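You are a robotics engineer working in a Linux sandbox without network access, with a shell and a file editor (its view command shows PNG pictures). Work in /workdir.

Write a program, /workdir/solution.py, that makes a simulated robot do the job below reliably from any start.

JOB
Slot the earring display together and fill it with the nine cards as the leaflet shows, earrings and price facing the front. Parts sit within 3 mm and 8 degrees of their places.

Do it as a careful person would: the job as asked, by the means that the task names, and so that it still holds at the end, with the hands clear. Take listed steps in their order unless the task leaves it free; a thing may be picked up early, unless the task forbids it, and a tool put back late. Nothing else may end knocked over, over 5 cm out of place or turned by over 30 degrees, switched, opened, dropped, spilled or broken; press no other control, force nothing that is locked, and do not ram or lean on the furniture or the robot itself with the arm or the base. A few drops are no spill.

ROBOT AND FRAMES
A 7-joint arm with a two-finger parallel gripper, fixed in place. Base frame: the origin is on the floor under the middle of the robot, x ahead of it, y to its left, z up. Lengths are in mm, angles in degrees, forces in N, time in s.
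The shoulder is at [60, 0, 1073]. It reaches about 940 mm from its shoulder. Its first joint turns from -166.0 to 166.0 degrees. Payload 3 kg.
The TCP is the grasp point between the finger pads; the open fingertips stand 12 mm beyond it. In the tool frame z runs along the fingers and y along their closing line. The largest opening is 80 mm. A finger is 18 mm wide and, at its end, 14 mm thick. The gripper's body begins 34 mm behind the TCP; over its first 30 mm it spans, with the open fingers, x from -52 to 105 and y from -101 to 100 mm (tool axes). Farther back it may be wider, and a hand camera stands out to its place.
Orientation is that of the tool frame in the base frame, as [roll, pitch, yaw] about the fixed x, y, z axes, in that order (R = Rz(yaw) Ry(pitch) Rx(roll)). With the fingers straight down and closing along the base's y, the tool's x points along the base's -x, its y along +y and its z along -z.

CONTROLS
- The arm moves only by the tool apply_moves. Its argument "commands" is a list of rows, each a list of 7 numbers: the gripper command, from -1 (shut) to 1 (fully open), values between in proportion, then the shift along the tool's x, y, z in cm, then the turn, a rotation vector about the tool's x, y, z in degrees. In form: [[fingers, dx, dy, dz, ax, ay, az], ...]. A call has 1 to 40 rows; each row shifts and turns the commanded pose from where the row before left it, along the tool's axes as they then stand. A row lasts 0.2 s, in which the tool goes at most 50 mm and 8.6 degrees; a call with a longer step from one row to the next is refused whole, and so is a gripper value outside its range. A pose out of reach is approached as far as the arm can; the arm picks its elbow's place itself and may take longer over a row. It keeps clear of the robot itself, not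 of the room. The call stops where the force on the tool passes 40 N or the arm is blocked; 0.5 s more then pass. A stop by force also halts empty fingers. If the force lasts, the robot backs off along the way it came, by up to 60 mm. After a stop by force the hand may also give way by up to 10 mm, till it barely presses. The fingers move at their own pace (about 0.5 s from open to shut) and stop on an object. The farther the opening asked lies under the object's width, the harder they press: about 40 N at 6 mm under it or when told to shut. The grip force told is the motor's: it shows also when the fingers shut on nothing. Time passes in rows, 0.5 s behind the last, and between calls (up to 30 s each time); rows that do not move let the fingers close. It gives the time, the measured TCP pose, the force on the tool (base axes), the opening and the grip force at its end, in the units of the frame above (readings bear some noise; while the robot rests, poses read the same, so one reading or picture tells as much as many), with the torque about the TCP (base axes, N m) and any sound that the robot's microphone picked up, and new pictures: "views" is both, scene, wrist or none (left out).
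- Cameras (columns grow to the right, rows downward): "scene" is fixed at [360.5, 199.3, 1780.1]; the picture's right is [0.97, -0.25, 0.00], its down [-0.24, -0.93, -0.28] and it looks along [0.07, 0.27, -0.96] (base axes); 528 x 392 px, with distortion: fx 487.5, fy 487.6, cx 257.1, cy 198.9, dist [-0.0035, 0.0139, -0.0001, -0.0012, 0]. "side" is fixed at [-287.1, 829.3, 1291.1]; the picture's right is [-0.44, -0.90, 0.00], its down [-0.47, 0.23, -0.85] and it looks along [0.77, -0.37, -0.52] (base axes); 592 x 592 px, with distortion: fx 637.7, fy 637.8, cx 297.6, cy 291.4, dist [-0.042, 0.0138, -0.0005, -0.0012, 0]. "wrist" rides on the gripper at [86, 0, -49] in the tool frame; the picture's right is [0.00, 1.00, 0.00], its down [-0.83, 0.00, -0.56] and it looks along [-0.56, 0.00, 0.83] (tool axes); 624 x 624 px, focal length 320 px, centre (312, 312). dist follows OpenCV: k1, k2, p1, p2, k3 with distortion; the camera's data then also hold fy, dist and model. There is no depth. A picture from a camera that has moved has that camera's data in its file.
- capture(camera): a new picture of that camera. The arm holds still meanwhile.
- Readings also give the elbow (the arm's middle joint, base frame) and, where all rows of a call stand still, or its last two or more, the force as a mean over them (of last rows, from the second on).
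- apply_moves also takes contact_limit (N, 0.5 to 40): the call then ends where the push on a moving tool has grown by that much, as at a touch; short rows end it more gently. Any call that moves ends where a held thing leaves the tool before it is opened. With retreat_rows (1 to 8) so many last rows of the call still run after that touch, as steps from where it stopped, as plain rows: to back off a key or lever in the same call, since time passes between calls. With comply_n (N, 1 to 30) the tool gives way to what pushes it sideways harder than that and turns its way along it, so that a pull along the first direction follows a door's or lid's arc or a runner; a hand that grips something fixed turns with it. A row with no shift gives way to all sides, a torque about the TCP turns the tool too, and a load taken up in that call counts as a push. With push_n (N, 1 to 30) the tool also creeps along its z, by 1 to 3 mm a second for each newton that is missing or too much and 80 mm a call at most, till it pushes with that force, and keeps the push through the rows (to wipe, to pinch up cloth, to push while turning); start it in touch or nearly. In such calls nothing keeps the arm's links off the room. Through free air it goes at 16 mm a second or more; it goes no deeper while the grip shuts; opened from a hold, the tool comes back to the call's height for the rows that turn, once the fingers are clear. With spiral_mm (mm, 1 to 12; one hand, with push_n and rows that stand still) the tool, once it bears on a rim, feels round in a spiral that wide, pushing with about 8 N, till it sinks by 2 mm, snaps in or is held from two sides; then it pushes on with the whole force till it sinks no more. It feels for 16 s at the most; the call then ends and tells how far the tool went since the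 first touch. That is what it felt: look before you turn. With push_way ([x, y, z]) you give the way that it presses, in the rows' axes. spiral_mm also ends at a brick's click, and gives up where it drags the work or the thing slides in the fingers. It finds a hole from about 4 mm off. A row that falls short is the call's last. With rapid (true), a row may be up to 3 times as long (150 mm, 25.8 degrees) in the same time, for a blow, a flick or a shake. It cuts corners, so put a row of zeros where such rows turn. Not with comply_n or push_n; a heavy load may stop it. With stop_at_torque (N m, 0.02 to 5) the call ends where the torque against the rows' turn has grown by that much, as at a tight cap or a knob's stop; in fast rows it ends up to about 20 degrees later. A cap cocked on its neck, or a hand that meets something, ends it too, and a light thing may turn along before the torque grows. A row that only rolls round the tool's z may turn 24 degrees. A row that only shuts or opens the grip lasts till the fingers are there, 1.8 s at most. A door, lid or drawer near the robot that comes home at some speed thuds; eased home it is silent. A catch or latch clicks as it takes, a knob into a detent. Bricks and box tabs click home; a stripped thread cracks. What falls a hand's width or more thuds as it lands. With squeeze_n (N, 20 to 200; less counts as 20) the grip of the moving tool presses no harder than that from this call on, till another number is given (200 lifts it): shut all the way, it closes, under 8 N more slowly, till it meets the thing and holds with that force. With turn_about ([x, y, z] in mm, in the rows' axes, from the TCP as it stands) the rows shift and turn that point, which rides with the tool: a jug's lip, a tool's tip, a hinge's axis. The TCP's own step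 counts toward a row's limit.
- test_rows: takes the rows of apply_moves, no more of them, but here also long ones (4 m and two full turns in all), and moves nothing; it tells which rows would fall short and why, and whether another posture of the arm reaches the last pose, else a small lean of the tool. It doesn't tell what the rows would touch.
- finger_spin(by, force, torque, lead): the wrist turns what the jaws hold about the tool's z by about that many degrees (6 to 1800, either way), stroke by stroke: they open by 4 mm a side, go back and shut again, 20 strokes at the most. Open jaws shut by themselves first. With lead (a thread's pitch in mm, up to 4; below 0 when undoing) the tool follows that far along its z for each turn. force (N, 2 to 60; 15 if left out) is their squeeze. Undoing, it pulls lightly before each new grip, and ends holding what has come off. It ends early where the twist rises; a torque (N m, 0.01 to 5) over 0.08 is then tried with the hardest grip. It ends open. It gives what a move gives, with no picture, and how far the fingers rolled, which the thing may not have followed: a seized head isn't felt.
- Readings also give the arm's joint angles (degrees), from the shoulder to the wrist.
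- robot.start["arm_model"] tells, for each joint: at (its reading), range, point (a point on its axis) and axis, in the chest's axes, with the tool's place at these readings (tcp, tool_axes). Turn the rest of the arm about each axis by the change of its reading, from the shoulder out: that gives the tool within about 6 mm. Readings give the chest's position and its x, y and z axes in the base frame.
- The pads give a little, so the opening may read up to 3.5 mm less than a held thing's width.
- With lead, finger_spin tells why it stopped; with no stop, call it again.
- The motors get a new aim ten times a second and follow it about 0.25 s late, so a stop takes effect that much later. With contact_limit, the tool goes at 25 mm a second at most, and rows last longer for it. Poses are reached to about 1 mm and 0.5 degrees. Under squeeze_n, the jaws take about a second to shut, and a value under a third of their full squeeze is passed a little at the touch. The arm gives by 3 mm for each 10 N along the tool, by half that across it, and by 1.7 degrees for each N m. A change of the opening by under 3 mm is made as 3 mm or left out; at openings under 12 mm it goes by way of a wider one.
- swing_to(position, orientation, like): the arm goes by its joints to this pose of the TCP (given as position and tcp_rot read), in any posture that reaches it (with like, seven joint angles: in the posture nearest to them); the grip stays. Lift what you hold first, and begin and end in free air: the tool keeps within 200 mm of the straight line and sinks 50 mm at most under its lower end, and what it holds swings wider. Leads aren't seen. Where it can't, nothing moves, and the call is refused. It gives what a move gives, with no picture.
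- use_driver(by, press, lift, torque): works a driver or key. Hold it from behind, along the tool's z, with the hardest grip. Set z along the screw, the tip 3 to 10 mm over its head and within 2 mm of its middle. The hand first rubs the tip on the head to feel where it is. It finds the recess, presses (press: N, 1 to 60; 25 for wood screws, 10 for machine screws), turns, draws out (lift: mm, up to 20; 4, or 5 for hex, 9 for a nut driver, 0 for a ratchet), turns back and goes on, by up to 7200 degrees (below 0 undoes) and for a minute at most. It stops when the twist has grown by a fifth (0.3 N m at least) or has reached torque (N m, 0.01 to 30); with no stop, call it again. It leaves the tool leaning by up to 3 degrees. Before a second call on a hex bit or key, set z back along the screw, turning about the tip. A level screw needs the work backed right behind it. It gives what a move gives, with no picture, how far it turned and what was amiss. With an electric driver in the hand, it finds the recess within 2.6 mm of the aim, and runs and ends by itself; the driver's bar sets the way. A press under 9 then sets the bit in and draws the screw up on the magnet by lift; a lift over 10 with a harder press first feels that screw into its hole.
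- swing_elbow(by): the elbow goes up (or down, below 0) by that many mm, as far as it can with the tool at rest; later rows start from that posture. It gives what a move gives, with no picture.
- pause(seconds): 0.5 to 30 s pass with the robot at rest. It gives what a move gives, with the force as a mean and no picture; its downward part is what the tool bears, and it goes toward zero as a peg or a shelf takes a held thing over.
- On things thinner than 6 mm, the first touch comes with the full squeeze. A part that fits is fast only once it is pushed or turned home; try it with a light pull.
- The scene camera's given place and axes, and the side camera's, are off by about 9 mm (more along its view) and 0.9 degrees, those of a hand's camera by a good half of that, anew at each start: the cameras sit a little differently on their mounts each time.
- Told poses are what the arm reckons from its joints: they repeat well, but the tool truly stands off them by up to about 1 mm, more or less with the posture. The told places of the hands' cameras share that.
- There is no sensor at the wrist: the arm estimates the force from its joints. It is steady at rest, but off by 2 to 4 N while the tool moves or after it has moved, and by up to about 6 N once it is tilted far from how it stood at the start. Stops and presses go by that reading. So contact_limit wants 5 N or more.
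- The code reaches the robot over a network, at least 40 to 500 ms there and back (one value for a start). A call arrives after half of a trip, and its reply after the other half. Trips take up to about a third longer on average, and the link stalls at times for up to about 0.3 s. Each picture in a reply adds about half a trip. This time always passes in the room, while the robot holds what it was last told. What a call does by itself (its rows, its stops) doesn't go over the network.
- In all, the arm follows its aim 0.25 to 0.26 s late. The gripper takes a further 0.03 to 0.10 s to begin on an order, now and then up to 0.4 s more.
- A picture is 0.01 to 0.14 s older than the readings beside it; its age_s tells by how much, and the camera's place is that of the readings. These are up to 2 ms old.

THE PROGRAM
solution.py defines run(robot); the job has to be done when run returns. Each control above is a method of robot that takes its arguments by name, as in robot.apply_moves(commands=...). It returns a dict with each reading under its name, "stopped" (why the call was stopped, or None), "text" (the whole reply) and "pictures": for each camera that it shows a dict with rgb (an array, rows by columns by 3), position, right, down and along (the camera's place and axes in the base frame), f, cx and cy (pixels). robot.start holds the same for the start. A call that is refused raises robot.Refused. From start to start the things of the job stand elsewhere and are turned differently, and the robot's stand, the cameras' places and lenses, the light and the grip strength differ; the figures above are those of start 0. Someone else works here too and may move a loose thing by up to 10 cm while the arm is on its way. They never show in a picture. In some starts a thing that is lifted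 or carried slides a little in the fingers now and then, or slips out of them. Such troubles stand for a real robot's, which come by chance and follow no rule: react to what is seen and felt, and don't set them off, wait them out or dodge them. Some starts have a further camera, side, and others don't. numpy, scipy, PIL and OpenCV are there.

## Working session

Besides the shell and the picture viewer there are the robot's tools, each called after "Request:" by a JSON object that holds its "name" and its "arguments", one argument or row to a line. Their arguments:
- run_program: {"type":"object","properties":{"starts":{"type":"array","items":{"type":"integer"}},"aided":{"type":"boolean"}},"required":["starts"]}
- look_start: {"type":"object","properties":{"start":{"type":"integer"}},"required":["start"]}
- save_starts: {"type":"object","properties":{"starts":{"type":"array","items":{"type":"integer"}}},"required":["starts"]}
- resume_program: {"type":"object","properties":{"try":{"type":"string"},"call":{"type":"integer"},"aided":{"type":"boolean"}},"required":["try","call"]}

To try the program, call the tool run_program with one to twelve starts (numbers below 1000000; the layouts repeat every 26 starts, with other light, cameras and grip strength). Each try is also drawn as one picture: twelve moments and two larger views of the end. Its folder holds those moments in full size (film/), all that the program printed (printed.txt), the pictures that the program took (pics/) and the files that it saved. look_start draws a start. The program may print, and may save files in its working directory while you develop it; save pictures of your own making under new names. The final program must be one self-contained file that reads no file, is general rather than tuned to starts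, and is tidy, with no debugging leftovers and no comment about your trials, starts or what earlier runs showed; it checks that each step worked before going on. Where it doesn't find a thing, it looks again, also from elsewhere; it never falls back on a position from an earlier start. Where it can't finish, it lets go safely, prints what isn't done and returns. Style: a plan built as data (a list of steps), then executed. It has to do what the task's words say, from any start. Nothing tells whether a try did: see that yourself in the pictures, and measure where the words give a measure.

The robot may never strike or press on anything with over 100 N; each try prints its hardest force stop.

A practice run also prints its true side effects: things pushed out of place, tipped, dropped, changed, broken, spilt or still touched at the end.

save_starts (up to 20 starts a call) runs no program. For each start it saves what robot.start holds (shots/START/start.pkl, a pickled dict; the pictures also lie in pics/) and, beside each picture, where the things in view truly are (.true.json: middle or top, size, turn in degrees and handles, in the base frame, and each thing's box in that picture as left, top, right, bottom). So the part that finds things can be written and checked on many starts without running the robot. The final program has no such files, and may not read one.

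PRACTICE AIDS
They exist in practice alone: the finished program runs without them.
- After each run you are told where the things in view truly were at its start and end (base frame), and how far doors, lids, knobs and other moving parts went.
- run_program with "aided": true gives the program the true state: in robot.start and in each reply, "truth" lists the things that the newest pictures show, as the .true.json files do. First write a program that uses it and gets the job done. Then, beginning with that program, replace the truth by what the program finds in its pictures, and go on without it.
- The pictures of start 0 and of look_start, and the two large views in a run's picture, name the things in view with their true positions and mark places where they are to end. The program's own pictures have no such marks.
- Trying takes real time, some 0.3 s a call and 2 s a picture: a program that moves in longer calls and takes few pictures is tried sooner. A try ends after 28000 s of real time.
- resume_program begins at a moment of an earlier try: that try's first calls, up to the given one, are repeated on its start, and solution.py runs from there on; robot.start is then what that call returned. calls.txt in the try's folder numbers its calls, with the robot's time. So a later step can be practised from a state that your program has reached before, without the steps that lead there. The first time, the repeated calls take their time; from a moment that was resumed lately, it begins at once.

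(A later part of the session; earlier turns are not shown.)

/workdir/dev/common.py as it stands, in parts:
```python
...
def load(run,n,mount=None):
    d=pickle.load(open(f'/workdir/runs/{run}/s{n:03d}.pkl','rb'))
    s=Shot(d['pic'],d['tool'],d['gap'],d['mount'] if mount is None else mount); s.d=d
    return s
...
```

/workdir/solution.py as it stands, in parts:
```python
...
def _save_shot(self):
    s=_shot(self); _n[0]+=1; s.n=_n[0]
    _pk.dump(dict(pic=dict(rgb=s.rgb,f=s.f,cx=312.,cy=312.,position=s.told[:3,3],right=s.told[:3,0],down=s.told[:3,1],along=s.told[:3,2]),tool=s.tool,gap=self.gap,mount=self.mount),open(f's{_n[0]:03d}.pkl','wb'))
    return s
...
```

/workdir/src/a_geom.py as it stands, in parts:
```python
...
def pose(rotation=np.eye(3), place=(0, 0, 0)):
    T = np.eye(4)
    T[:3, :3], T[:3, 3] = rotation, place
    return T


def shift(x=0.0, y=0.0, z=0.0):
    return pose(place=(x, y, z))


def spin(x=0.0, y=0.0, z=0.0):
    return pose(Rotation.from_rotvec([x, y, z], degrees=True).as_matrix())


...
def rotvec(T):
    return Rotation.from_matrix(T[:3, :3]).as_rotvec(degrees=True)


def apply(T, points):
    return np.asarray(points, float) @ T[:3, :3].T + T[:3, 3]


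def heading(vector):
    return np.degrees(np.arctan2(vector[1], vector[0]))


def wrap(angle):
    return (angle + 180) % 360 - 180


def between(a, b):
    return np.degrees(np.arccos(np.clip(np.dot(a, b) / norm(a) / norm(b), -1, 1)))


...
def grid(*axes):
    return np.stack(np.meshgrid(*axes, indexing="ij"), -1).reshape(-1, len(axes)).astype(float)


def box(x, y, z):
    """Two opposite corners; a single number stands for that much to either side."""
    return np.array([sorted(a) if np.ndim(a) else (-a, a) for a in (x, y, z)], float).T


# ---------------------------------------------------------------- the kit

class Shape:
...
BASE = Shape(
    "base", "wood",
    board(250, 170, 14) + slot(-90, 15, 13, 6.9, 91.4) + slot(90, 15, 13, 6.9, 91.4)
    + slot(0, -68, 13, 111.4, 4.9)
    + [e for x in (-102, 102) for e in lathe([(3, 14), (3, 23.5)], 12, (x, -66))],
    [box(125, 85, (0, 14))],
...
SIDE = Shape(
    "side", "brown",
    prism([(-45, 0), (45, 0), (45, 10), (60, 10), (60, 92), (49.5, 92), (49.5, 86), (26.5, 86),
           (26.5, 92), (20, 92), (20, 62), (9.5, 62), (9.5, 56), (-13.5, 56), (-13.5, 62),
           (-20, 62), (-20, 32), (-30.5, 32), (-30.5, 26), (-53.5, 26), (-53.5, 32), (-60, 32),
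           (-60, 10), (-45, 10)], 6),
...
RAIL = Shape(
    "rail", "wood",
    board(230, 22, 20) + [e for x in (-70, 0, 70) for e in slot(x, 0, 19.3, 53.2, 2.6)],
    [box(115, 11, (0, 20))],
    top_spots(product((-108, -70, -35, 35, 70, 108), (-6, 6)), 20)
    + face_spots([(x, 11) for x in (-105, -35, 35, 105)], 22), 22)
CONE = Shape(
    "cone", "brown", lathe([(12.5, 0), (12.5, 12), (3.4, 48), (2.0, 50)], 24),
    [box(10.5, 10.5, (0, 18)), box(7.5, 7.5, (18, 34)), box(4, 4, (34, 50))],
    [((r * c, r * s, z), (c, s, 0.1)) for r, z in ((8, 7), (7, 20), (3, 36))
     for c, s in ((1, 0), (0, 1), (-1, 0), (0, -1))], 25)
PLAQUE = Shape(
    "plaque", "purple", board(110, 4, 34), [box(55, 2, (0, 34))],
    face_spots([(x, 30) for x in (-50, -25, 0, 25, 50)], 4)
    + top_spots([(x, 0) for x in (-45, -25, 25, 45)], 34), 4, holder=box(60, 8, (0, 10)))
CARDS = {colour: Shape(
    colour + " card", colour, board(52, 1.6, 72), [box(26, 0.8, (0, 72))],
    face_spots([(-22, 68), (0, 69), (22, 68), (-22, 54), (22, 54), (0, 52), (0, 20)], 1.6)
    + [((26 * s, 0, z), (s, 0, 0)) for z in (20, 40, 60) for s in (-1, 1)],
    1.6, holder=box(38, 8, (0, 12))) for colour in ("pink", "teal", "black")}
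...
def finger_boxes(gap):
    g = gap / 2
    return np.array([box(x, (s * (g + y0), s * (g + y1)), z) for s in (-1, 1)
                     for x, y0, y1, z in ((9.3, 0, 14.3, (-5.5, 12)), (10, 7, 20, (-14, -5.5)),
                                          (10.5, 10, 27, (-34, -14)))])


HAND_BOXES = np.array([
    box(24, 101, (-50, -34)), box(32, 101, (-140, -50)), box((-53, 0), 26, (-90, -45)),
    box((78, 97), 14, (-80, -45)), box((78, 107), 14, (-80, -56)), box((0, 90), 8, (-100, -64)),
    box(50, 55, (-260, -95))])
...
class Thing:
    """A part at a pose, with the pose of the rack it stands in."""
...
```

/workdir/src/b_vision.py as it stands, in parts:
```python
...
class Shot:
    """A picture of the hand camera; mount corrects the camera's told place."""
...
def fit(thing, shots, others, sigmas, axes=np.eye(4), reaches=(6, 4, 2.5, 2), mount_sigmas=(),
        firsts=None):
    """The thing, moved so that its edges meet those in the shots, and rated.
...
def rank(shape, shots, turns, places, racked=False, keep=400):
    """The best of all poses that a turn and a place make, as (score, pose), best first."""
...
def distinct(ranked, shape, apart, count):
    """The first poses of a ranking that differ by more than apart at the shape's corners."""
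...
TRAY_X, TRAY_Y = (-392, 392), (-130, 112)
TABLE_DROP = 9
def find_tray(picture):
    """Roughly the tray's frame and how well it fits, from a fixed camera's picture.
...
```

View /workdir/v1.png

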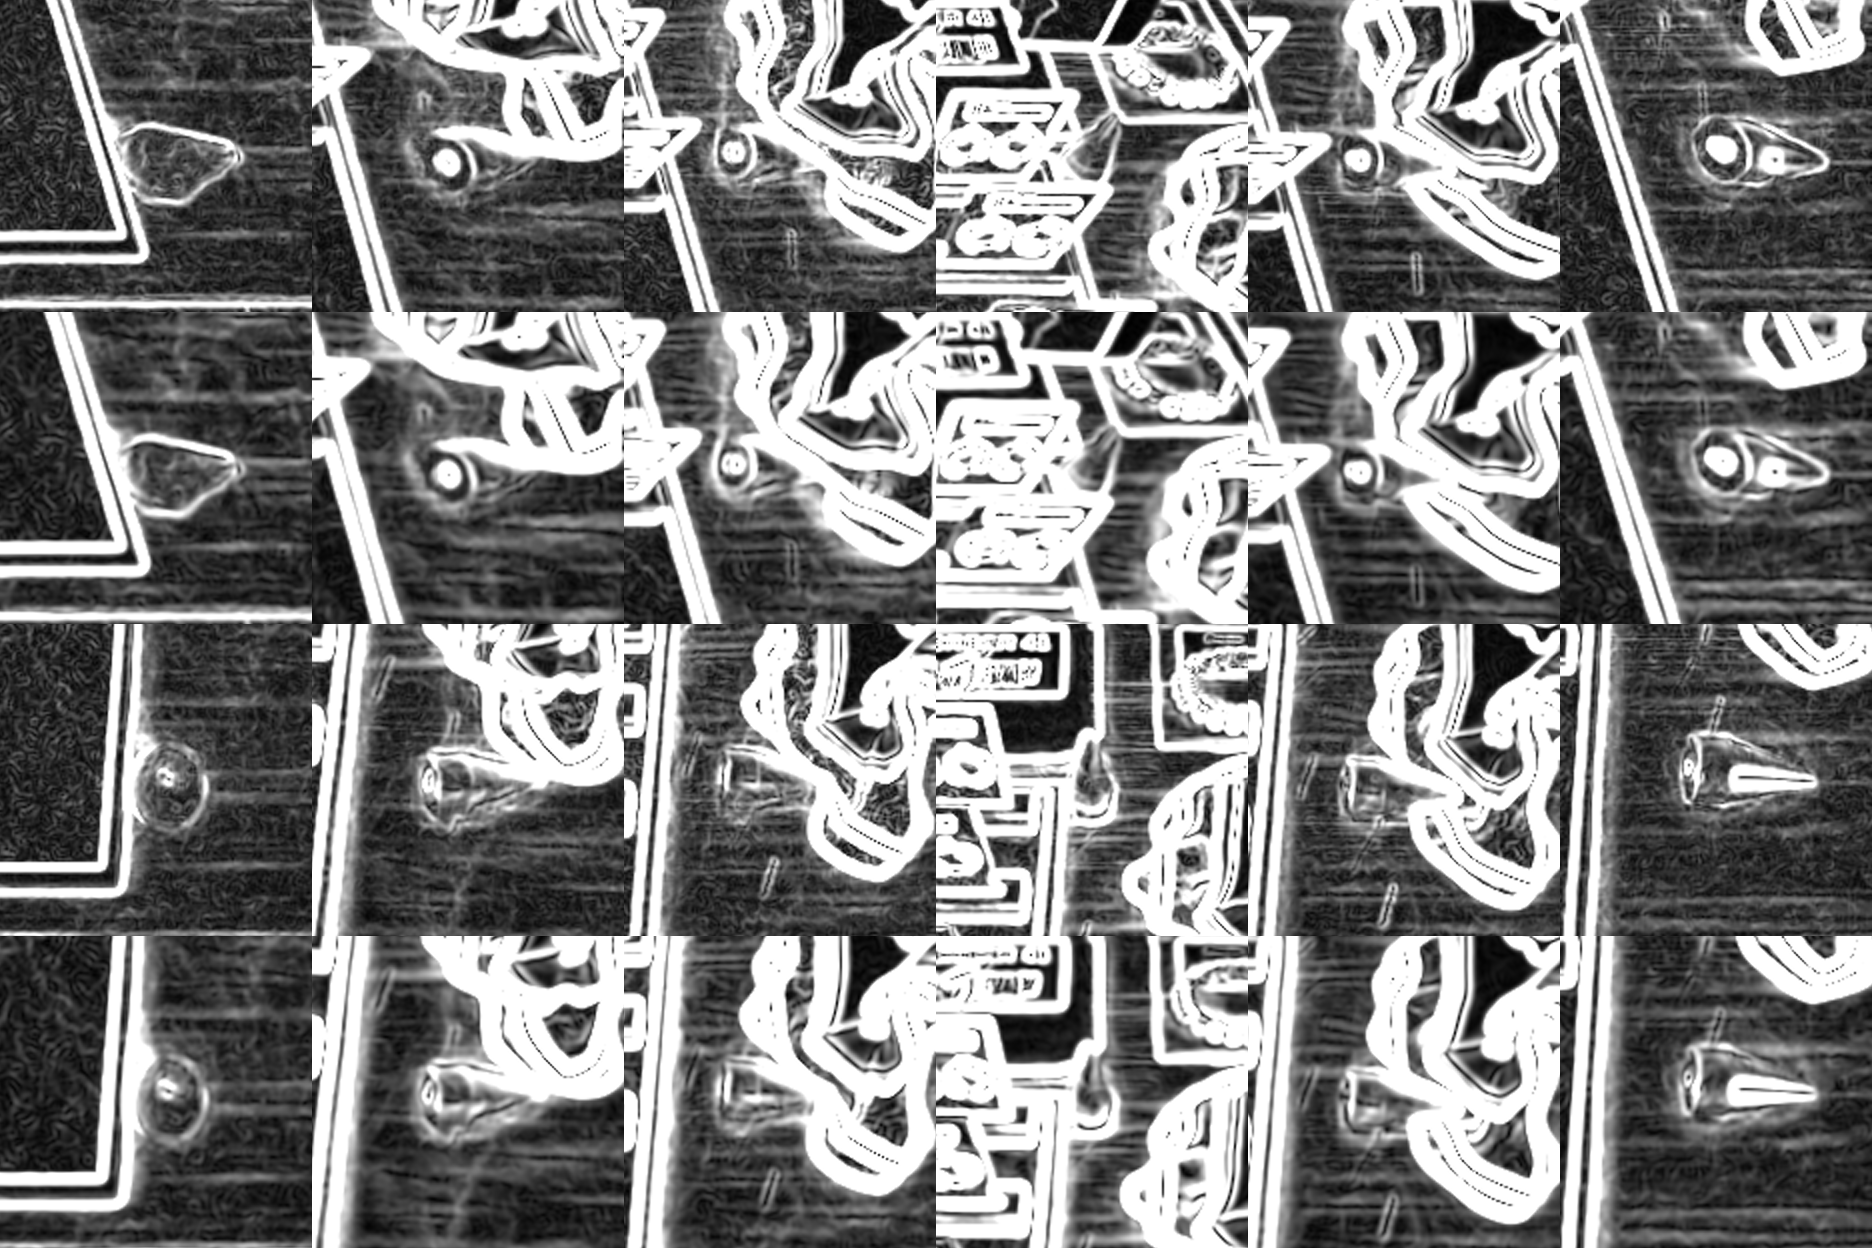

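```bash
cd /workdir && python3 - <<'E'
import pickle,numpy as np
s=pickle.load(open('shots/22/start.pkl','rb'))
print(s.keys()); m=s['arm_model']
for k,v in m.items():
    if isinstance(v,list) and isinstance(v[0],dict):
        for j in v: print(j)
    else: print(k,v)
E
cat runs/007_start23/printed.txt | tail -12; cat runs/007_start22/printed.txt | tail -6
```

```text
dict_keys(['stopped', 'text', 't', 'position', 'tcp_rot', 'wrist_force', 'ft_torque', 'finger_gap', 'grasp_force', 'joint angles', 'elbow', 'chest position', 'chest axes', 'pictures', 'arm_model'])
at [11.98, -20.32, -46.74, 144.52, -18.9, 51.27, -20.82]
range [[-164.0, 164.0], [-99.0, 99.0], [-164.0, 164.0], [6.0, 174.0], [-164.0, 164.0], [-33.0, 179.0], [-209.0, 119.0]]
point [[60.0, 0.0, 0.0], [60.0, 0.0, 0.0], [-47.3, -22.8, 296.3], [17.0, -70.6, 316.0], [333.2, -219.4, 136.7], [333.2, -219.4, 136.7], [415.4, -250.7, 29.7]]
axis [[0.0, 0.0, 1.0], [-0.2076, 0.9782, 0.0], [-0.3397, -0.0721, 0.9378], [0.5258, 0.8121, 0.2529], [0.7293, -0.2774, -0.6255], [0.3556, 0.9346, 0.0002], [0.0002, 0.0001, -1.0]]
slides [False, False, False, False, False, False, False]
tcp [415.4, -250.7, -70.3]
tool_axes [[-1.0, 0.0002, -0.0002], [0.0002, 1.0, 0.0001], [0.0002, 0.0001, -1.0]]
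[1.0, 1.0, 1.0, 1.0]
base [553.73 383.23 757.87] [ -0.12  -0.2  -44.51] 0.9975354075431824 mount [1.92 1.82 0.41] [-0.18  0.25 -0.36]
[44.3, 14.8, -7.0, 111.9, 2.1, 53.4, -9.0] None
[64.3, 19.2, 0.4, 105.3, -0.5, 55.5, 19.2] None
[64.1, 23.2, 1.1, 112.5, -0.8, 44.4, 20.4] None
[43.5, 15.0, -6.1, 111.5, 1.8, 53.6, -9.0] None
[27.7, 28.0, -13.5, 94.0, 7.0, 58.6, -33.9] None
[11.3, 53.5, -12.7, 53.8, 10.3, 73.6, -44.9] None
[7.8, 68.3, -8.8, 29.5, 8.2, 82.5, -60.4] None
[7.3, 70.8, -8.2, 25.0, 7.7, 84.3, -64.0] None
{'stopped': None, 'text': 'would fall short: row 4, 5, 6, 7, 8, 9, 10, 11, 12, 13 (row 4: the arm is stretched; short by 4.0 mm and 3.0 degrees; no clear posture reaches the last pose from here)', 'would fall short': 'row 4, 5, 6, 7, 8, 9, 10, 11, 12, 13 (row 4: the arm is stretched; short by 4.0 mm and 3.0 degrees; no clear posture reaches the last pose from here)', 'pictures': {}}
{'stopped': None, 'text': 'would fall short: row 1, 2, 3, 4, 5, 6, 7, 8, 9, 10, 11, 12, 13 (row 1: the arm is stretched; short by 35.0 mm and 6.0 degrees; no clear posture reaches the last pose from here)', 'would fall short': 'row 1, 2, 3, 4, 5, 6, 7, 8, 9, 10, 11, 12, 13 (row 1: the arm is stretched; short by 35.0 mm and 6.0 degrees; no clear posture reaches the last pose from here)', 'pictures': {}}
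[0.5, 25.9, -22.2, 99.0, 11.2, 57.9, -26.2] None
[-15.9, 42.9, -23.0, 75.4, 16.8, 65.7, -41.0] None
[-25.5, 63.5, -12.8, 43.8, 11.6, 74.4, -80.1] None
[-27.6, 64.9, -6.2, 42.0, 5.8, 73.7, -121.8] None
{'stopped': None, 'text': 'would fall short: row 1, 2, 3, 4 (row 1: the arm is stretched; short by 1.0 mm and 3.0 degrees; no clear posture reaches the last pose from here; it does with the tool turned by [-21.0, -18.0, -10.0] degrees about the base axes)', 'would fall short': 'row 1, 2, 3, 4 (row 1: the arm is stretched; short by 1.0 mm and 3.0 degrees; no clear posture reaches the last pose from here; it does with the tool turned by [-21.0, -18.0, -10.0] degrees about the base axes)', 'pictures': {}}
{'stopped': None, 'text': 'would fall short: row 1, 2, 3, 4 (row 1: the arm is stretched; short by 98.0 mm and 7.0 degrees; no clear posture reaches the last pose from here)', 'would fall short': 'row 1, 2, 3, 4 (row 1: the arm is stretched; short by 98.0 mm and 7.0 degrees; no clear posture reaches the last pose from here)', 'pictures': {}}
```

```bash
cd /workdir && python3 - <<'E'
p='/workdir/src/a_geom.py'
s=open(p).read()
s=s.replace('''# ---------------------------------------------------------------- the kit
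''','''def clearance(T, boxes, solids):
    """At least how far the boxes at the pose T are from the solids, each a pose with boxes."""
    frames = inv(T) @ np.array([S for S, parts in solids for _ in parts])
    theirs = np.concatenate([parts for _, parts in solids])
    sides = frames[:, :3, :3].transpose(0, 2, 1)
    middles = frames[:, :3, 3] + np.einsum("mi,mij->mj", theirs.mean(1), sides)
    own = np.broadcast_to(np.eye(3), sides.shape)
    slant = np.cross(own[:, :, None], sides[:, None]).reshape(-1, 9, 3)
    axes = np.concatenate([own, sides, slant], 1)
    axes /= np.maximum(norm(axes, axis=2, keepdims=True), 1e-6)
    apart = np.abs(axes @ boxes.mean(1).T - axes @ middles[:, :, None])
    apart -= np.abs(axes) @ (boxes[:, 1] - boxes[:, 0]).T / 2
    apart -= np.abs(axes @ frames[:, :3, :3]) @ (theirs[:, 1] - theirs[:, 0])[:, :, None] / 2
    return apart.max(1).min()


# ---------------------------------------------------------------- the kit
''')
open(p,'w').write(s)
E
cat > src/c_arm.py <<'E'


# ---------------------------------------------------------------- moving

WRIST_MIDDLE, WRIST_RANGE = -45.0, 150.0
SHOULDER, ARM_LENGTH, HAND_LENGTH, WRIST_OFFSET = np.array([60, 0, 1073]), 712.0, 207.0, 88.0


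def hand(x, y, z, yaw=0.0, pitch=0.0):
    """A pose of the tool, fingers down. At yaw 0 they close along x and the camera looks to +y.

    A positive pitch raises the camera's side of the hand.
    """
    return shift(x, y, z) @ spin(z=yaw + 90) @ spin(y=180) @ spin(y=pitch)


def spare_reach(tool):
    """How much farther the arm could stretch with the tool at this pose."""
    x, y, z = apply(inv(tool), SHOULDER)
    return ARM_LENGTH - np.hypot(z + HAND_LENGTH, np.hypot(x, y) - WRIST_OFFSET)


def backed_off(tool, by):
    """The tool, drawn that far upward along the faces of its pads."""
    up = tool[2, :3] * (1, 0, 1)
    return tool @ shift(*by * up / norm(up))


class Arm:
    def __init__(self, robot):
        self.robot, self.mount = robot, np.eye(4)
        self.opening = min(robot.start["finger_gap"], 80.0)
        self.read(robot.start)

    def read(self, reply):
        rotation = Rotation.from_euler("xyz", reply["tcp_rot"], degrees=True).as_matrix()
        self.T = pose(rotation, reply["position"])
        self.gap, self.joints = reply["finger_gap"], reply["joint angles"]
        self.stopped = reply["stopped"]

    def wrist_at(self, tool):
        """How far from its middle the last joint would about be with the tool at this pose."""
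        return wrap(self.joints[6] - WRIST_MIDDLE + heading(tool[:3, 3]) - heading(self.T[:3, 3])
                    - heading(tool[:3, 1]) + heading(self.T[:3, 1]))

    def path(self, goals, step=40.0, eased=True):
        """The poses, a row apart, on straight ways through the goals; the wrist never winds up."""
        path = [self.T]
        for goal in goals:
            start = path[-1]
            yaw = self.wrist_at(start) - self.wrist_at(goal) \
                + wrap(heading(goal[:3, 3]) - heading(start[:3, 3]))
            lean = rotvec(inv(start) @ spin(z=-yaw) @ goal)
            way = goal[:3, 3] - start[:3, 3]
            size = max(norm(way) / step, (abs(yaw) + norm(lean)) / 8.0)
            count = max(1, int(np.ceil(size * (1.3 if eased else 1))))
            for t in np.arange(1, count + 1) / count:
                t -= 0.3 * eased * np.sin(2 * np.pi * t) / (2 * np.pi)
                rotation = (spin(z=yaw * t) @ start @ spin(*lean * t))[:3, :3]
                path.append(pose(rotation, start[:3, 3] + way * t))
        return path

    def follow(self, path, **options):
        steps = [inv(a) @ b for a, b in zip(path, path[1:])]
        rows = [[self.opening / 40 - 1, *map(float, s[:3, 3] / 10), *map(float, rotvec(s))]
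                for s in steps]
        for first in range(0, len(rows), 40):
            self.read(self.robot.apply_moves(commands=rows[first:first + 40], **options))
            if self.stopped:
                return False
        miss = inv(path[-1]) @ self.T
        return norm(miss[:3, 3]) < 6 and norm(rotvec(miss)) < 3

    def move(self, *goals, step=40.0):
        """Goes through the poses in free air; tells whether it got to the last."""
        return self.follow(self.path(goals, step))

    def feel(self, goal, limit=7.0, step=5.0):
        """Goes slowly to the pose; tells whether it got there without a touch."""
        return self.follow(self.path([goal], step, eased=False), contact_limit=limit)

    def settle(self, goal, tip, within=0.3, tries=5):
        """Nudges the tool until its point tip is over that point's place in the goal."""
        for _ in range(tries):
            miss = apply(goal, tip) - apply(self.T, tip)
            lean = rotvec(goal @ inv(self.T))
            if norm(miss[:2]) < within and abs(miss[2]) < 1 and np.abs(lean).max() < 0.45:
                return
            lean = np.where(np.abs(lean) > 0.25, lean, 0)
            about = shift(*apply(self.T, tip))
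            self.move(shift(*0.75 * miss) @ about @ spin(*0.75 * lean) @ inv(about) @ self.T)

    def grip(self, opening):
        self.opening = opening
        self.follow([self.T, self.T])

    def shot(self):
        picture = self.robot.capture(camera="wrist")["pictures"]["wrist"]
        return Shot(picture, self.T, self.gap, self.mount)
E
cat > src/d_job.py <<'E'


# ---------------------------------------------------------------- the plan

@dataclass
class Step:
    """A part goes into its support, to the seat in the support's frame, sliding in by depth."""
    name: str
    shape: Shape
    support: str
    seat: np.ndarray
    depth: float


ROWS = {"front": ("pink", "teal", "black"), "middle": ("teal", "black", "pink"),
        "top": ("black", "pink", "teal")}
PLAN = [
    Step("right side", SIDE, "base", shift(90, 15, 4) @ spin(z=90), 10),
    Step("left side", SIDE, "base", shift(-90, 15, 4) @ spin(z=90), 10),
    Step("front rail", RAIL, "base", shift(0, -27, 25), 11),
    Step("middle rail", RAIL, "base", shift(0, 13, 55), 11),
    Step("top rail", RAIL, "base", shift(0, 53, 85), 11),
    Step("left cone", CONE, "base", shift(-102, -66, 14), 11),
    Step("right cone", CONE, "base", shift(102, -66, 14), 11),
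    Step("plaque", PLAQUE, "base", shift(0, -68, 4), 10),
] + [Step(f"{colour} card of the {row} row", CARDS[colour], f"{row} rail", shift(x, 0, 8), 12)
     for row, colours in ROWS.items() for x, colour in zip((-70, 0, 70), colours)]

BASE_VIEWS = [hand(0, -15, 120), hand(0, 20, 105, 0, 20), hand(20, 0, 140, 90),
              hand(10, 0, 105, 90, 25), hand(0, 10, 150, 170)]
LEFT_VIEWS = [hand(-290, -20, 230), hand(-340, -40, 200, -30)]
RIGHT_VIEWS = [hand(250, -30, 220), hand(200, -70, 170, -20)]
HOLD = {SIDE: (30, 72), RAIL: (0, 16), PLAQUE: (0, 39), **{c: (0, 73) for c in CARDS.values()}}


class Mishap(Exception):
    """A step went wrong in a way that a new look may mend."""


# ---------------------------------------------------------------- the job

class Job:
    def __init__(self, robot):
        self.robot, self.arm = robot, Arm(robot)
        self.tray, self.fixtures = np.eye(4), []
        self.loose, self.placed = [], {}
        self.held = None

    # What stands where

    def solids(self, but=None):
        return [t.solid for t in (*self.loose, *self.placed.values()) if t is not but] \
            + self.fixtures

    def hiders(self, but=None):
        held = [(self.arm.T @ self.held.T, self.held.shape.boxes)] if self.held else []
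        return [t.solid for t in (*self.loose, *self.placed.values()) if t is not but] + held

    def find_base(self):
        arm = self.arm
        tray, score = find_tray(self.robot.start["pictures"]["scene"])
        home = shift(*arm.T[:2, 3] * (360 / norm(arm.T[:2, 3]) - 1), 30) @ arm.T
        for aside in (45, -45):
            if score < 0.35:
                arm.move(spin(z=aside) @ home)
                picture = self.robot.capture(camera="scene")["pictures"]["scene"]
                tray, score = max((tray, score), find_tray(picture), key=lambda r: r[1])

        def base_in(shot, near, reach, height, turn):
            turns = [spin(z=heading(near[:3, 0]) + a) for a in span(turn, 1.5)]
            places = apply(near, grid(span(reach, 3), span(reach, 3), span(height, height / 8)))
            fits = [fit(Thing(BASE, T), [shot], [], (10, 10, 10, 1.5, 1.5, 3), reaches=(8, 6, 4, 2))
                    for T in distinct(rank(BASE, [shot], turns, places), BASE, 4, 3)]
            return max(fits, key=lambda t: t.quality, default=Thing(BASE, near))

        arm.move(tray @ hand(0, -20, 270))
        shots = [arm.shot()]
        firsts = [base_in(shots[0], tray, 45, 56, 4.5)]
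        tray = shift(*firsts[0].T[:3, 3]) @ spin(z=heading(firsts[0].T[:3, 0]))
        for view in BASE_VIEWS:
            arm.move(tray @ view)
            shots.append(arm.shot())
            firsts.append(base_in(shots[-1], tray, 24, 24, 1.5))
        base = fit(Thing(BASE, tray), shots, [], (10, 10, 10, 1, 1, 3), reaches=(2.5, 3, 2, 2),
                   mount_sigmas=(5, 5, 5, 0.6, 0.6, 0.6), firsts=firsts)
        arm.mount = shots[0].mount
        note("base", base.T[:3, 3], rotvec(base.T), base.quality, arm.mount[:3, 3])
        self.placed["base"] = base
        self.tray = shift(*base.T[:3, 3]) @ spin(z=heading(base.T[:3, 0]))
        self.fixtures = [
            (self.tray, np.array([box(TRAY_X, TRAY_Y, (-50, 0)),
                                  box(900, (-155, 600), (-50, -TABLE_DROP))])),
            (self.tray @ shift(0, 144, 0) @ spin(x=-30), box(218, (0, 20), (-12, 420))[None])]

    def stances(self, shape):
        level = pose(self.tray[:3, :3])
        places = apply(self.tray, grid(span(480, 2.5), span(160, 2.5), [0]))
        if shape is RAIL:
            return [level @ spin(z=a) for a in span(16, 2)], places
        if shape is SIDE:
            return [level, level @ spin(z=180)], places
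        return [level @ spin(x=3 if shape in CARDS.values() else 0)], places

    def discover(self, shape, shots):
        wanted = sum(step.shape is shape and step.name not in self.placed for step in PLAN)
        racked = shape.holder is not None
        ranked = rank(shape, shots, *self.stances(shape), racked)
        guesses = [Thing(shape, T, racked) for T in distinct(ranked, shape, 10, 8)]
        while sum(t.shape is shape for t in self.loose) < wanted:
            taken = self.hiders()
            guesses = [g for g in guesses if clearance(*g.solid, taken) > -1]
            fits = [fit(g, shots, taken, (3, 3, 0.5, 1, 0.3, 2), self.tray, (4, 2.5, 2))
                    for g in guesses]
            best = max(fits, key=lambda t: t.quality, default=None)
            if not best or best.quality < 0.5:
                return False
            self.loose.append(best)
            note("found", shape.name, apply(inv(self.tray), best.T[:3, 3]), best.quality)
            if racked:
                self.fixtures.append((best.T, shape.holder[None]))
        return True

    def survey(self, shapes, views):
        for view in views:
            self.travel(self.tray @ view)
            shot = self.arm.shot()
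            if all([self.discover(shape, [shot]) for shape in shapes]):
                return

    # Getting about

    def room(self, tool, opening, but=None):
        return clearance(tool, np.concatenate([HAND_BOXES, finger_boxes(opening)]),
                         self.solids(but))

    def travel(self, goal):
        """Goes to the goal, no higher than what is in the way asks for."""
        arm = self.arm

        def room(tool):
            held = self.held
            return min(self.room(tool, arm.gap),
                       clearance(tool @ held.T, held.shape.boxes, self.solids()) if held else 99)

        low = max(arm.T[2, 3], goal[2, 3])
        for height in low + np.arange(0, 300, 10):
            way = [shift(z=height - T[2, 3]) @ T for T in (arm.T, goal)]
            path = arm.path(way, 20.0, eased=False)
            if min(room(T) for T in path if T[2, 3] > height - 0.1) > 10:
                break
        if not arm.move(*way, goal):
            raise Mishap(f"the arm did not get there ({arm.stopped or 'out of reach'})")

    def best_of(self, options, opening, but=None):
        """The cheapest of the (cost, tool) that is in reach and has room, also on the way down."""
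        best, least = None, np.inf
        for cost, tool in sorted(options, key=lambda o: o[0]):
            if cost >= least:
                break
            wrist = abs(self.arm.wrist_at(tool))
            if wrist > WRIST_RANGE or min(spare_reach(backed_off(tool, by)) for by in (0, 60)) < 0:
                continue
            room = min(self.room(backed_off(tool, by), opening, but) for by in (0, 15, 35, 60))
            cost += 3 * max(0, 5 - room) + max(0, wrist - 110) / 10
            if room > 1 and cost < least:
                best, least = tool, cost
        return best

    # The stages of a step

    def grasps(self, part):
        if part.shape is CONE:
            foot = shift(*part.T[:3, 3]) @ pose(self.tray[:3, :3])
            return [(abs(yaw) / 90 + abs(pitch) / 10, foot @ hand(0, 0, 18, yaw, pitch))
                    for yaw in span(180, 15) for pitch in span(30, 10)]
        x, z = HOLD[part.shape]
        return [(cost, part.T @ hand(x, 0, z, yaw)) for cost, yaw in ((0, 90), (5, -90))]

    def view_of(self, shape, grasp):
        """A pose over a grasp from which the part shows well; thin parts are seen from aside."""
        aside = grasp[:3, 1] * -np.sign(grasp[:3, 1] @ (self.tray[:3, 1] + self.tray[:3, 0] / 2))
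        return shift(*aside * (45 if shape.width < 10 else 0)) @ shift(z=50) @ grasp

    def pick(self, step):
        arm, shape = self.arm, step.shape
        opening = shape.width + (9 if shape is RAIL else 16)
        parts = sorted((t for t in self.loose if t.shape is shape),
                       key=lambda t: t.middle @ self.tray[:3, 1])
        for part in parts:
            grasp = self.best_of(self.grasps(part), opening, part)
            if grasp is not None:
                break
        else:
            raise Mishap(f"no {shape.name} can be taken")
        grasp = inv(part.T) @ grasp
        arm.opening = opening
        self.travel(self.view_of(shape, part.T @ grasp))
        seen = fit(part, [arm.shot()], self.hiders(part), (3, 3, 1, 2, 0.5, 2), self.tray)
        note("look", apply(inv(self.tray), seen.T[:3, 3]), rotvec(inv(self.tray) @ seen.T), seen.quality)
        if seen.quality < 0.45:
            raise Mishap(f"the {shape.name} is not where it was")
        part.T = seen.T
        grasp = part.T @ grasp
        top = apply(inv(grasp), part.corners)[:, 2].min()
        arm.move(backed_off(grasp, 50), backed_off(grasp, 20 - top))
        arm.settle(backed_off(grasp, 20 - top), np.zeros(3), 0.6)
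        if not arm.feel(grasp):
            arm.move(backed_off(arm.T, 50))
            raise Mishap("the fingers met something")
        arm.grip(0)
        note("grip", arm.gap, (inv(grasp) @ arm.T)[:3, 3])
        if not -4 < arm.gap - shape.width < 2:
            arm.grip(opening)
            arm.move(backed_off(arm.T, 50))
            raise Mishap(f"the fingers missed the {shape.name}")
        self.loose.remove(part)
        self.held = Thing(shape, squared(inv(arm.T) @ part.T, shape))
        if not arm.move(backed_off(arm.T, 25), step=10):
            raise Mishap(f"the {shape.name} did not lift")

    def look_in_hand(self, shot):
        held, tool = self.held, self.arm.T
        sigmas = (1.5, 0.5, 1.5, 0.5, 2, 0.5)
        seen = fit(Thing(held.shape, tool @ held.T), [shot], [], sigmas, tool)
        change = inv(tool) @ seen.T @ inv(held.T)
        note("in hand", apply(change, held.T[:3, 3]) - held.T[:3, 3], rotvec(change), seen.quality)
        if held.shape.width > 10:
            held.T = inv(tool) @ seen.T

    def place(self, step):
        arm, held, support = self.arm, self.held, self.placed[step.support]
        opening = step.shape.width + 12
        turns = {CONE: span(180, 15), RAIL: (0, 180)}.get(step.shape, (0,))
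        tools = [support.T @ step.seat @ spin(z=a) @ inv(held.T) for a in turns]
        wish = self.tray[:3, 0] if step.shape is RAIL else -self.tray[:3, 1]
        tool = self.best_of([(between(T[:3, 0], wish) / 30, T) for T in tools], opening)
        if tool is None:
            raise Mishap("the hand has no room at the place")
        seat = inv(support.T) @ tool @ held.T
        self.travel(shift(z=step.depth + 12) @ tool)
        shot = arm.shot()
        self.look_in_hand(shot)
        seen = fit(support, [shot], self.hiders(support), (1.5, 1.5, 0.7, 0.2, 0.2, 0.4), self.tray)
        note("support", (inv(support.T) @ seen.T)[:3, 3], rotvec(inv(support.T) @ seen.T), seen.quality)
        target = seen.T @ seat
        tool = target @ inv(held.T)
        for dx, dy in ((0, 0), (1.5, 0), (-1.5, 0), (0, 1.2), (0, -1.2), (3, 0), (-3, 0)):
            aim = target @ shift(dx, dy, 0) @ inv(held.T)
            arm.settle(shift(z=step.depth + 4) @ aim, held.T[:3, 3])
            free = arm.feel(shift(z=-3) @ aim, step=2.0)
            off = (inv(target) @ arm.T @ held.T)
            note("in", (dx, dy), free, off[:3, 3], rotvec(off), arm.stopped)
            if off[2, 3] < 4:
                break
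            arm.move(shift(z=step.depth + 4 - off[2, 3]) @ arm.T, step=10)
        else:
            raise Mishap(f"the {step.shape.name} does not go in")
        arm.grip(opening)
        part, self.held = Thing(step.shape, target), None
        top = apply(inv(arm.T), part.corners)[:, 2].min()
        arm.move(backed_off(arm.T, 22 - top), step=15)
        self.placed[step.name] = part
        self.travel(self.view_of(step.shape, tool))
        seen = fit(part, [arm.shot()], self.hiders(part), (2, 2, 2, 2, 1, 1), self.tray)
        off = inv(target) @ seen.T
        note("check", off[:3, 3], rotvec(off), seen.quality)
        if step.shape is RAIL:
            part.T = seen.T


def squared(T, shape):
    """A part's pose in the tool frame, once the pads have centred it and turned it flat."""
    if shape is CONE:
        axis = T[:3, 2]
        turn = np.cross(axis, axis * (1, 0, 1))
    else:
        turn = np.cross(T[:3, 1], (0, np.sign(T[1, 1]), 0))
    T = spin(*np.degrees(turn)) @ T
    return shift(y=-T[1, 3]) @ T


def run(robot):
    job = Job(robot)
    job.find_base()
    job.survey([SIDE, RAIL], LEFT_VIEWS)
    job.survey([*CARDS.values(), PLAQUE, CONE], RIGHT_VIEWS)
    for step in PLAN:
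        note("==", step.name)
        try:
            job.pick(step)
            job.place(step)
        except Mishap as why:
            print(f"{step.name}: {why}")
            job.arm.shot()
            return
    job.travel(job.tray @ hand(0, -120, 230, 0, -15))
    job.arm.shot()
E
cat > dev/hooks.py <<'E'


# ======== development hooks
import pickle as _pk, time as _time
_n=[0]; _log=open('log.txt','a'); _job=[None]; _t0=_time.time()
def _fmt(a):
    if isinstance(a,(np.ndarray,tuple,list)) and len(a) and not isinstance(a[0],str): return '('+' '.join('%.1f'%v for v in np.ravel(a))+')'
    if isinstance(a,(float,np.floating)): return '%.2f'%a
    return str(a)
def note(*a):
    print('[s%d c%d]'%(_n[0],_calls[0]),*map(_fmt,a),file=_log,flush=True)
_calls=[0]
_shot=Arm.shot
def _save_shot(self):
    s=_shot(self); _n[0]+=1; _calls[0]+=1; s.n=_n[0]; j=_job[0]
    state=dict(tray=j.tray,loose=[(t.shape.name,t.T,t.racked) for t in j.loose],placed={k:(t.shape.name,t.T) for k,t in j.placed.items()},held=j.held and (j.held.shape.name,j.held.T))
    _pk.dump(dict(pic=dict(rgb=s.rgb,f=s.f,cx=312.,cy=312.,position=s.told[:3,3],right=s.told[:3,0],down=s.told[:3,1],along=s.told[:3,2]),tool=s.tool,gap=self.gap,mount=self.mount,state=state),open(f's{_n[0]:03d}.pkl','wb'))
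    return s
Arm.shot=_save_shot
_read=Arm.read
def _log_read(self,reply):
    _read(self,reply); _calls[0]+=1; self.reply=reply
    t=reply.get('text','')
    if reply['stopped'] or 'sound' in reply or 'hear' in t: note('   reply:',reply['stopped'],reply.get('sound'),'gap',self.gap,'F',np.array(reply['wrist_force']))
    open('replies.txt','a').write('c%d %s\n'%(_calls[0],t.replace('\n',' | ')))
Arm.read=_log_read
_init=Job.__init__
def _keep(self,robot):
    _job[0]=self; _init(self,robot)
Job.__init__=_keep
E
cat > build.sh <<'E'
#!/bin/sh
cd /workdir && cat src/a_geom.py src/b_vision.py src/c_arm.py src/d_job.py dev/hooks.py $@ > solution.py && python3 -m py_compile solution.py
E
chmod +x build.sh; ./build.sh; df -h /workdir | tail -1; du -sh runs
```

```text
/dev/vda        252G  1.8G   80G   3% /
311M	runs
```

Request:
{"name": "run_program", "arguments": {
  "starts": [0]
}}

```text
start 0: the program ran to its end; ended at 250 s after 177 calls; force stops 0; side effects: none; picture: runs/008_start0/film.png
truly, at the start (base frame, mm): stepped side middle [289.0, 720.0, 805.0], turned -135.0 degrees; stepped side middle [320.0, 752.0, 805.0], turned -135.0 degrees; slotted rail middle [192.0, 619.0, 769.0], turned -44.0 degrees; pink display card middle [582.0, 343.0, 795.0], turned -45.0 degrees; teal display card middle [636.0, 289.0, 795.0], turned -45.0 degrees; black display card middle [689.0, 236.0, 795.0], turned -45.0 degrees; slotted rail middle [223.0, 651.0, 769.0], turned -46.0 degrees; teal display card middle [671.0, 325.0, 795.0], turned -45.0 degrees; black display card middle [725.0, 271.0, 795.0], turned -45.0 degrees; pink display card middle [618.0, 378.0, 795.0], turned -45.0 degrees; slotted rail middle [255.0, 682.0,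 769.0], turned -45.0 degrees; black display card middle [760.0, 307.0, 795.0], turned -45.0 degrees; pink display card middle [653.0, 414.0, 795.0], turned -45.0 degrees; teal display card middle [707.0, 360.0, 795.0], turned -45.0 degrees; price plaque middle [603.0, 257.0, 776.0], turned -45.0 degrees; ring cone middle [448.0, 322.0, 784.0], turned 126.0 degrees
truly, at the end (base frame, mm): stepped side middle [522.0, 437.0, 809.0], turned -45.0 degrees; stepped side middle [394.0, 564.0, 809.0], turned -45.0 degrees; slotted rail middle [428.0, 471.0, 794.0], turned -45.0 degrees; pink display card middle [582.0, 342.0, 795.0], turned -45.0 degrees; teal display card middle [635.0, 289.0, 795.0], turned -45.0 degrees; black display card middle [689.0, 235.0, 795.0], turned -45.0 degrees; slotted rail middle [456.0, 499.0, 824.0], turned -45.0 degrees; teal display card middle [671.0, 324.0, 795.0], turned -45.0 degrees; black display card middle [724.0, 271.0, 795.0], turned -45.0 degrees; pink display card middle [617.0, 378.0, 795.0], turned -45.0 degrees; slotted rail middle [485.0, 528.0, 854.0], turned -45.0 degrees; black display card middle [759.0, 306.0, 795.0], turned -45.0 degrees; pink display card middle [652.0, 413.0, 795.0], turned -45.0 degrees; teal display card middle [706.0, 359.0, 795.0], turned -45.0 degrees; price plaque middle [399.0, 442.0, 780.0], turned -45.0 degrees; ring cone middle [328.0, 515.0, 798.0], turned 124.0 degrees
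pink card of the front row: the pink card is not where it was
```

```bash
cd /workdir && cat runs/008_start0/log.txt; tail -3 runs/008_start0/replies.txt
```

```text
[s6 c13] base (447.2 490.4 759.2) (0.0 -0.1 -44.9) 0.99 (2.1 0.2 6.1)
[s7 c15] found side (-275.1 50.3 0.2) 0.92
[s7 c15] found side (-275.0 95.5 0.0) 0.81
[s7 c15] found rail (-271.9 -89.7 0.3) 1.00
[s7 c15] found rail (-271.9 -44.7 0.3) 0.99
[s7 c15] found rail (-271.9 0.3 0.3) 0.98
[s8 c17] found pink card (199.4 -4.8 0.0) 1.00
[s8 c17] found pink card (199.2 45.3 0.0) 0.99
[s8 c17] found pink card (199.4 94.7 0.1) 0.90
[s8 c17] found teal card (275.2 -4.8 -0.0) 1.00
[s8 c17] found teal card (274.9 94.9 -0.1) 0.98
[s8 c17] found teal card (275.0 45.0 0.1) 0.97
[s8 c17] found black card (350.7 95.1 -0.1) 0.88
[s8 c17] found black card (251.1 -0.5 -0.0) 0.88
[s8 c17] found black card (350.4 -5.0 -0.1) 0.88
[s8 c17] found plaque (275.0 -55.3 -0.2) 0.95
[s8 c17] found cone (394.3 -40.0 -0.2) 0.93
[s8 c17] found cone (119.0 -119.5 -0.3) 0.90
[s8 c17] == right side
[s9 c19] look (-274.8 49.9 -0.1) (-0.0 -0.1 -0.1) 0.89
[s9 c23] grip 6.00 (0.3 0.1 -0.3)
[s10 c26] in hand (0.2 -0.5 0.2) (-0.1 -0.1 -0.2) 0.94
[s10 c26] support (0.0 -0.1 -0.2) (0.0 0.0 -0.0) 1.00
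[s10 c32]    reply: stopped in row 9: the force on the tool changed by as much as was asked; the commanded pose now lies on the row's line, as far along as the tool got None gap 6.00 F (0.0 -1.8 -0.8)
[s10 c32] in (0.0 0.0) False (-0.3 -0.0 0.3) (-0.1 0.2 -0.1) stopped in row 9: the force on the tool changed by as much as was asked; the commanded pose now lies on the row's line, as far along as the tool got
[s11 c36] check (0.6 0.1 -0.1) (0.0 -0.0 0.0) 0.91
[s11 c36] == left side
[s12 c38] look (-274.6 95.2 0.1) (-0.0 -0.2 -0.1) 0.79
[s12 c41] grip 6.00 (0.8 0.1 0.4)
[s13 c44] in hand (0.5 -0.6 0.1) (-0.2 -0.2 -0.2) 0.93
[s13 c44] support (-0.1 0.2 -0.1) (-0.0 -0.0 -0.0) 1.00
[s13 c47]    reply: stopped in row 6: the force on the tool changed by as much as was asked; the commanded pose now lies on the row's line, as far along as the tool got None gap 6.00 F (-1.0 -0.1 0.0)
[s13 c47] in (0.0 0.0) False (0.1 -0.7 8.7) (-0.1 0.0 0.3) stopped in row 6: the force on the tool changed by as much as was asked; the commanded pose now lies on the row's line, as far along as the tool got
[s13 c54]    reply: stopped in row 5: the force on the tool changed by as much as was asked; the commanded pose now lies on the row's line, as far along as the tool got None gap 6.00 F (-0.8 1.0 1.7)
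[s13 c54] in (1.5 0.0) False (1.3 0.4 9.9) (-0.1 0.0 -0.2) stopped in row 5: the force on the tool changed by as much as was asked; the commanded pose now lies on the row's line, as far along as the tool got
[s13 c61]    reply: stopped in row 9: the force on the tool changed by as much as was asked; the commanded pose now lies on the row's line, as far along as the tool got None gap 6.00 F (-0.1 0.6 1.1)
[s13 c61] in (-1.5 0.0) False (-0.7 -0.4 0.3) (-0.1 -0.1 -0.1) stopped in row 9: the force on the tool changed by as much as was asked; the commanded pose now lies on the row's line, as far along as the tool got
[s14 c65] check (-0.3 -0.2 -0.3) (0.0 -0.1 -0.1) 0.91
[s14 c65] == front rail
[s15 c67] look (-271.6 -89.7 0.4) (-0.5 -0.2 1.0) 1.00
[s15 c71] grip 21.40 (-0.3 0.4 0.4)
[s16 c74] in hand (-0.4 0.4 0.9) (-0.2 0.1 0.2) 0.75
[s16 c74] support (-0.5 -0.0 -0.3) (0.1 -0.1 -0.0) 1.00
[s16 c80]    reply: stopped in row 9: the force on the tool changed by as much as was asked; the commanded pose now lies on the row's line, as far along as the tool got None gap 21.60 F (-0.4 1.2 0.0)
[s16 c80] in (0.0 0.0) False (-0.2 -0.7 0.3) (0.0 -0.2 -0.1) stopped in row 9: the force on the tool changed by as much as was asked; the commanded pose now lies on the row's line, as far along as the tool got
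[s17 c84] check (-0.3 -0.5 0.5) (-0.1 0.0 -0.1) 1.00
[s17 c84] == middle rail
[s18 c86] look (-271.4 -44.5 0.5) (0.1 -0.1 -1.0) 1.00
[s18 c90] grip 21.40 (-0.2 -0.4 0.2)
[s19 c93] in hand (-0.7 0.5 0.5) (0.0 0.0 -0.1) 0.99
[s19 c93] support (-0.2 -0.1 -0.0) (0.0 -0.0 0.0) 1.00
[s19 c96] in (0.0 0.0) True (0.1 0.4 -0.0) (0.0 0.0 0.1) None
[s20 c100] check (0.1 -0.3 0.1) (-0.1 -0.0 0.1) 0.92
[s20 c100] == top rail
[s21 c102] look (-271.4 0.4 0.2) (0.2 -0.2 -0.0) 1.00
[s21 c107] grip 21.60 (0.8 0.2 0.2)
[s22 c110] in hand (-0.5 -0.0 0.4) (-0.2 -0.1 0.1) 0.96
[s22 c110] support (0.4 0.6 0.1) (-0.1 -0.0 0.0) 0.96
[s22 c116]    reply: stopped in row 10: the force on the tool changed by as much as was asked; the commanded pose now lies on the row's line, as far along as the tool got None gap 21.60 F (0.0 -0.4 1.1)
[s22 c116] in (0.0 0.0) False (-0.3 -0.4 -0.3) (-0.0 0.2 0.3) stopped in row 10: the force on the tool changed by as much as was asked; the commanded pose now lies on the row's line, as far along as the tool got
[s23 c120] check (0.0 -0.5 0.1) (0.1 -0.0 0.3) 0.92
[s23 c120] == left cone
[s24 c122] look (118.5 -119.4 1.4) (2.7 -0.0 1.4) 0.97
[s24 c126] grip 23.60 (-0.1 -0.1 -0.5)
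[s25 c129] in hand (-1.1 0.6 0.8) (-0.1 0.4 -0.0) 0.94
[s25 c129] support (-0.1 0.3 0.3) (-0.0 0.0 -0.0) 0.99
[s25 c135]    reply: stopped in row 9: the force on the tool changed by as much as was asked; the commanded pose now lies on the row's line, as far along as the tool got None gap 23.60 F (-0.2 0.9 1.2)
[s25 c135] in (0.0 0.0) False (0.0 0.1 0.7) (0.1 0.1 -0.2) stopped in row 9: the force on the tool changed by as much as was asked; the commanded pose now lies on the row's line, as far along as the tool got
[s26 c139] check (-0.2 0.5 0.5) (2.4 -0.3 0.0) 0.90
[s26 c139] == right cone
[s27 c141] look (393.5 -39.7 0.4) (2.4 0.0 -0.1) 0.95
[s27 c144] grip 24.10 (-0.2 0.4 0.3)
[s28 c147] in hand (0.0 0.3 -0.5) (-0.4 0.0 0.2) 0.81
[s28 c147] support (-0.2 -0.4 -0.3) (-0.0 -0.1 0.0) 0.97
[s28 c153]    reply: stopped in row 9: the force on the tool changed by as much as was asked; the commanded pose now lies on the row's line, as far along as the tool got None gap 23.90 F (0.6 -0.2 0.9)
[s28 c153] in (0.0 0.0) False (0.3 0.3 0.1) (0.1 0.0 -0.3) stopped in row 9: the force on the tool changed by as much as was asked; the commanded pose now lies on the row's line, as far along as the tool got
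[s29 c157] check (-0.1 1.7 -0.0) (2.1 -0.1 -0.2) 0.85
[s29 c157] == plaque
[s30 c159] look (274.3 -55.0 -1.3) (-0.2 -0.2 -0.1) 0.93
[s30 c164] grip 3.10 (0.2 -0.6 -0.3)
[s31 c167] in hand (-1.1 0.2 0.1) (0.1 -1.0 -0.0) 0.96
[s31 c167] support (-0.6 -0.2 0.0) (-0.0 -0.0 -0.0) 1.00
[s31 c171] in (0.0 0.0) True (-0.8 0.3 -1.5) (0.1 0.0 0.0) None
[s32 c175] check (-1.0 0.0 -2.5) (-2.0 0.0 0.1) 0.91
[s32 c175] == pink card of the front row
[s33 c177] look (198.9 -5.3 0.7) (4.1 0.3 0.5) 0.43
c173 t: 245.1 | position: [398.2, 442.0, 818.7] | tcp_rot: [-179.9, -0.2, -44.9] | wrist_force: [0.3, -0.9, -1.1] | ft_torque: [-0.02, 0.1, 0.04] | finger_gap: 15.9 | grasp_force: 0.1 | joint angles: [22.6, 29.4, 28.5, 124.4, -26.8, 31.9, -63.9] | elbow: [247.0, 120.1, 1313.0] | joints allow a turn about the tool's z of: [240.0, -170.0] | chest position: [-0.1, 0.3, 1072.9] | chest axes: [[1.0, 0.0, 0.0], [0.0, 1.0, 0.0], [0.0, 0.0, 1.0]]
c174 t: 246.7 | position: [367.3, 410.3, 852.5] | tcp_rot: [-179.9, -0.2, -44.9] | wrist_force: [0.1, 0.8, -1.6] | ft_torque: [-0.19, 0.01, 0.0] | finger_gap: 15.9 | grasp_force: 0.1 | joint angles: [17.8, 19.3, 33.6, 134.4, -21.3, 31.1, -66.8] | elbow: [207.0, 94.9, 1349.0] | joints allow a turn about the tool's z of: [200.0, -170.0] | chest position: [-0.1, 0.3, 1072.9] | chest axes: [[1.0, 0.0, 0.0], [0.0, 1.0, 0.0], [0.0, 0.0, 1.0]]
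c176 t: 249.4 | position: [550.3, 311.8, 880.1] | tcp_rot: [-176.8, -0.1, -44.4] | wrist_force: [-0.5, -0.1, 0.7] | ft_torque: [0.04, 0.04, 0.01] | finger_gap: 15.9 | grasp_force: 0.1 | joint angles: [2.7, 23.3, 29.5, 122.6, -18.4, 35.0, -90.8] | elbow: [249.0, 50.2, 1335.0] | joints allow a turn about the tool's z of: [260.0, -140.0] | chest position: [-0.2, 0.3, 1072.9] | chest axes: [[1.0, 0.0, 0.0001], [0.0, 1.0, 0.0], [-0.0001, 0.0, 1.0]]
```

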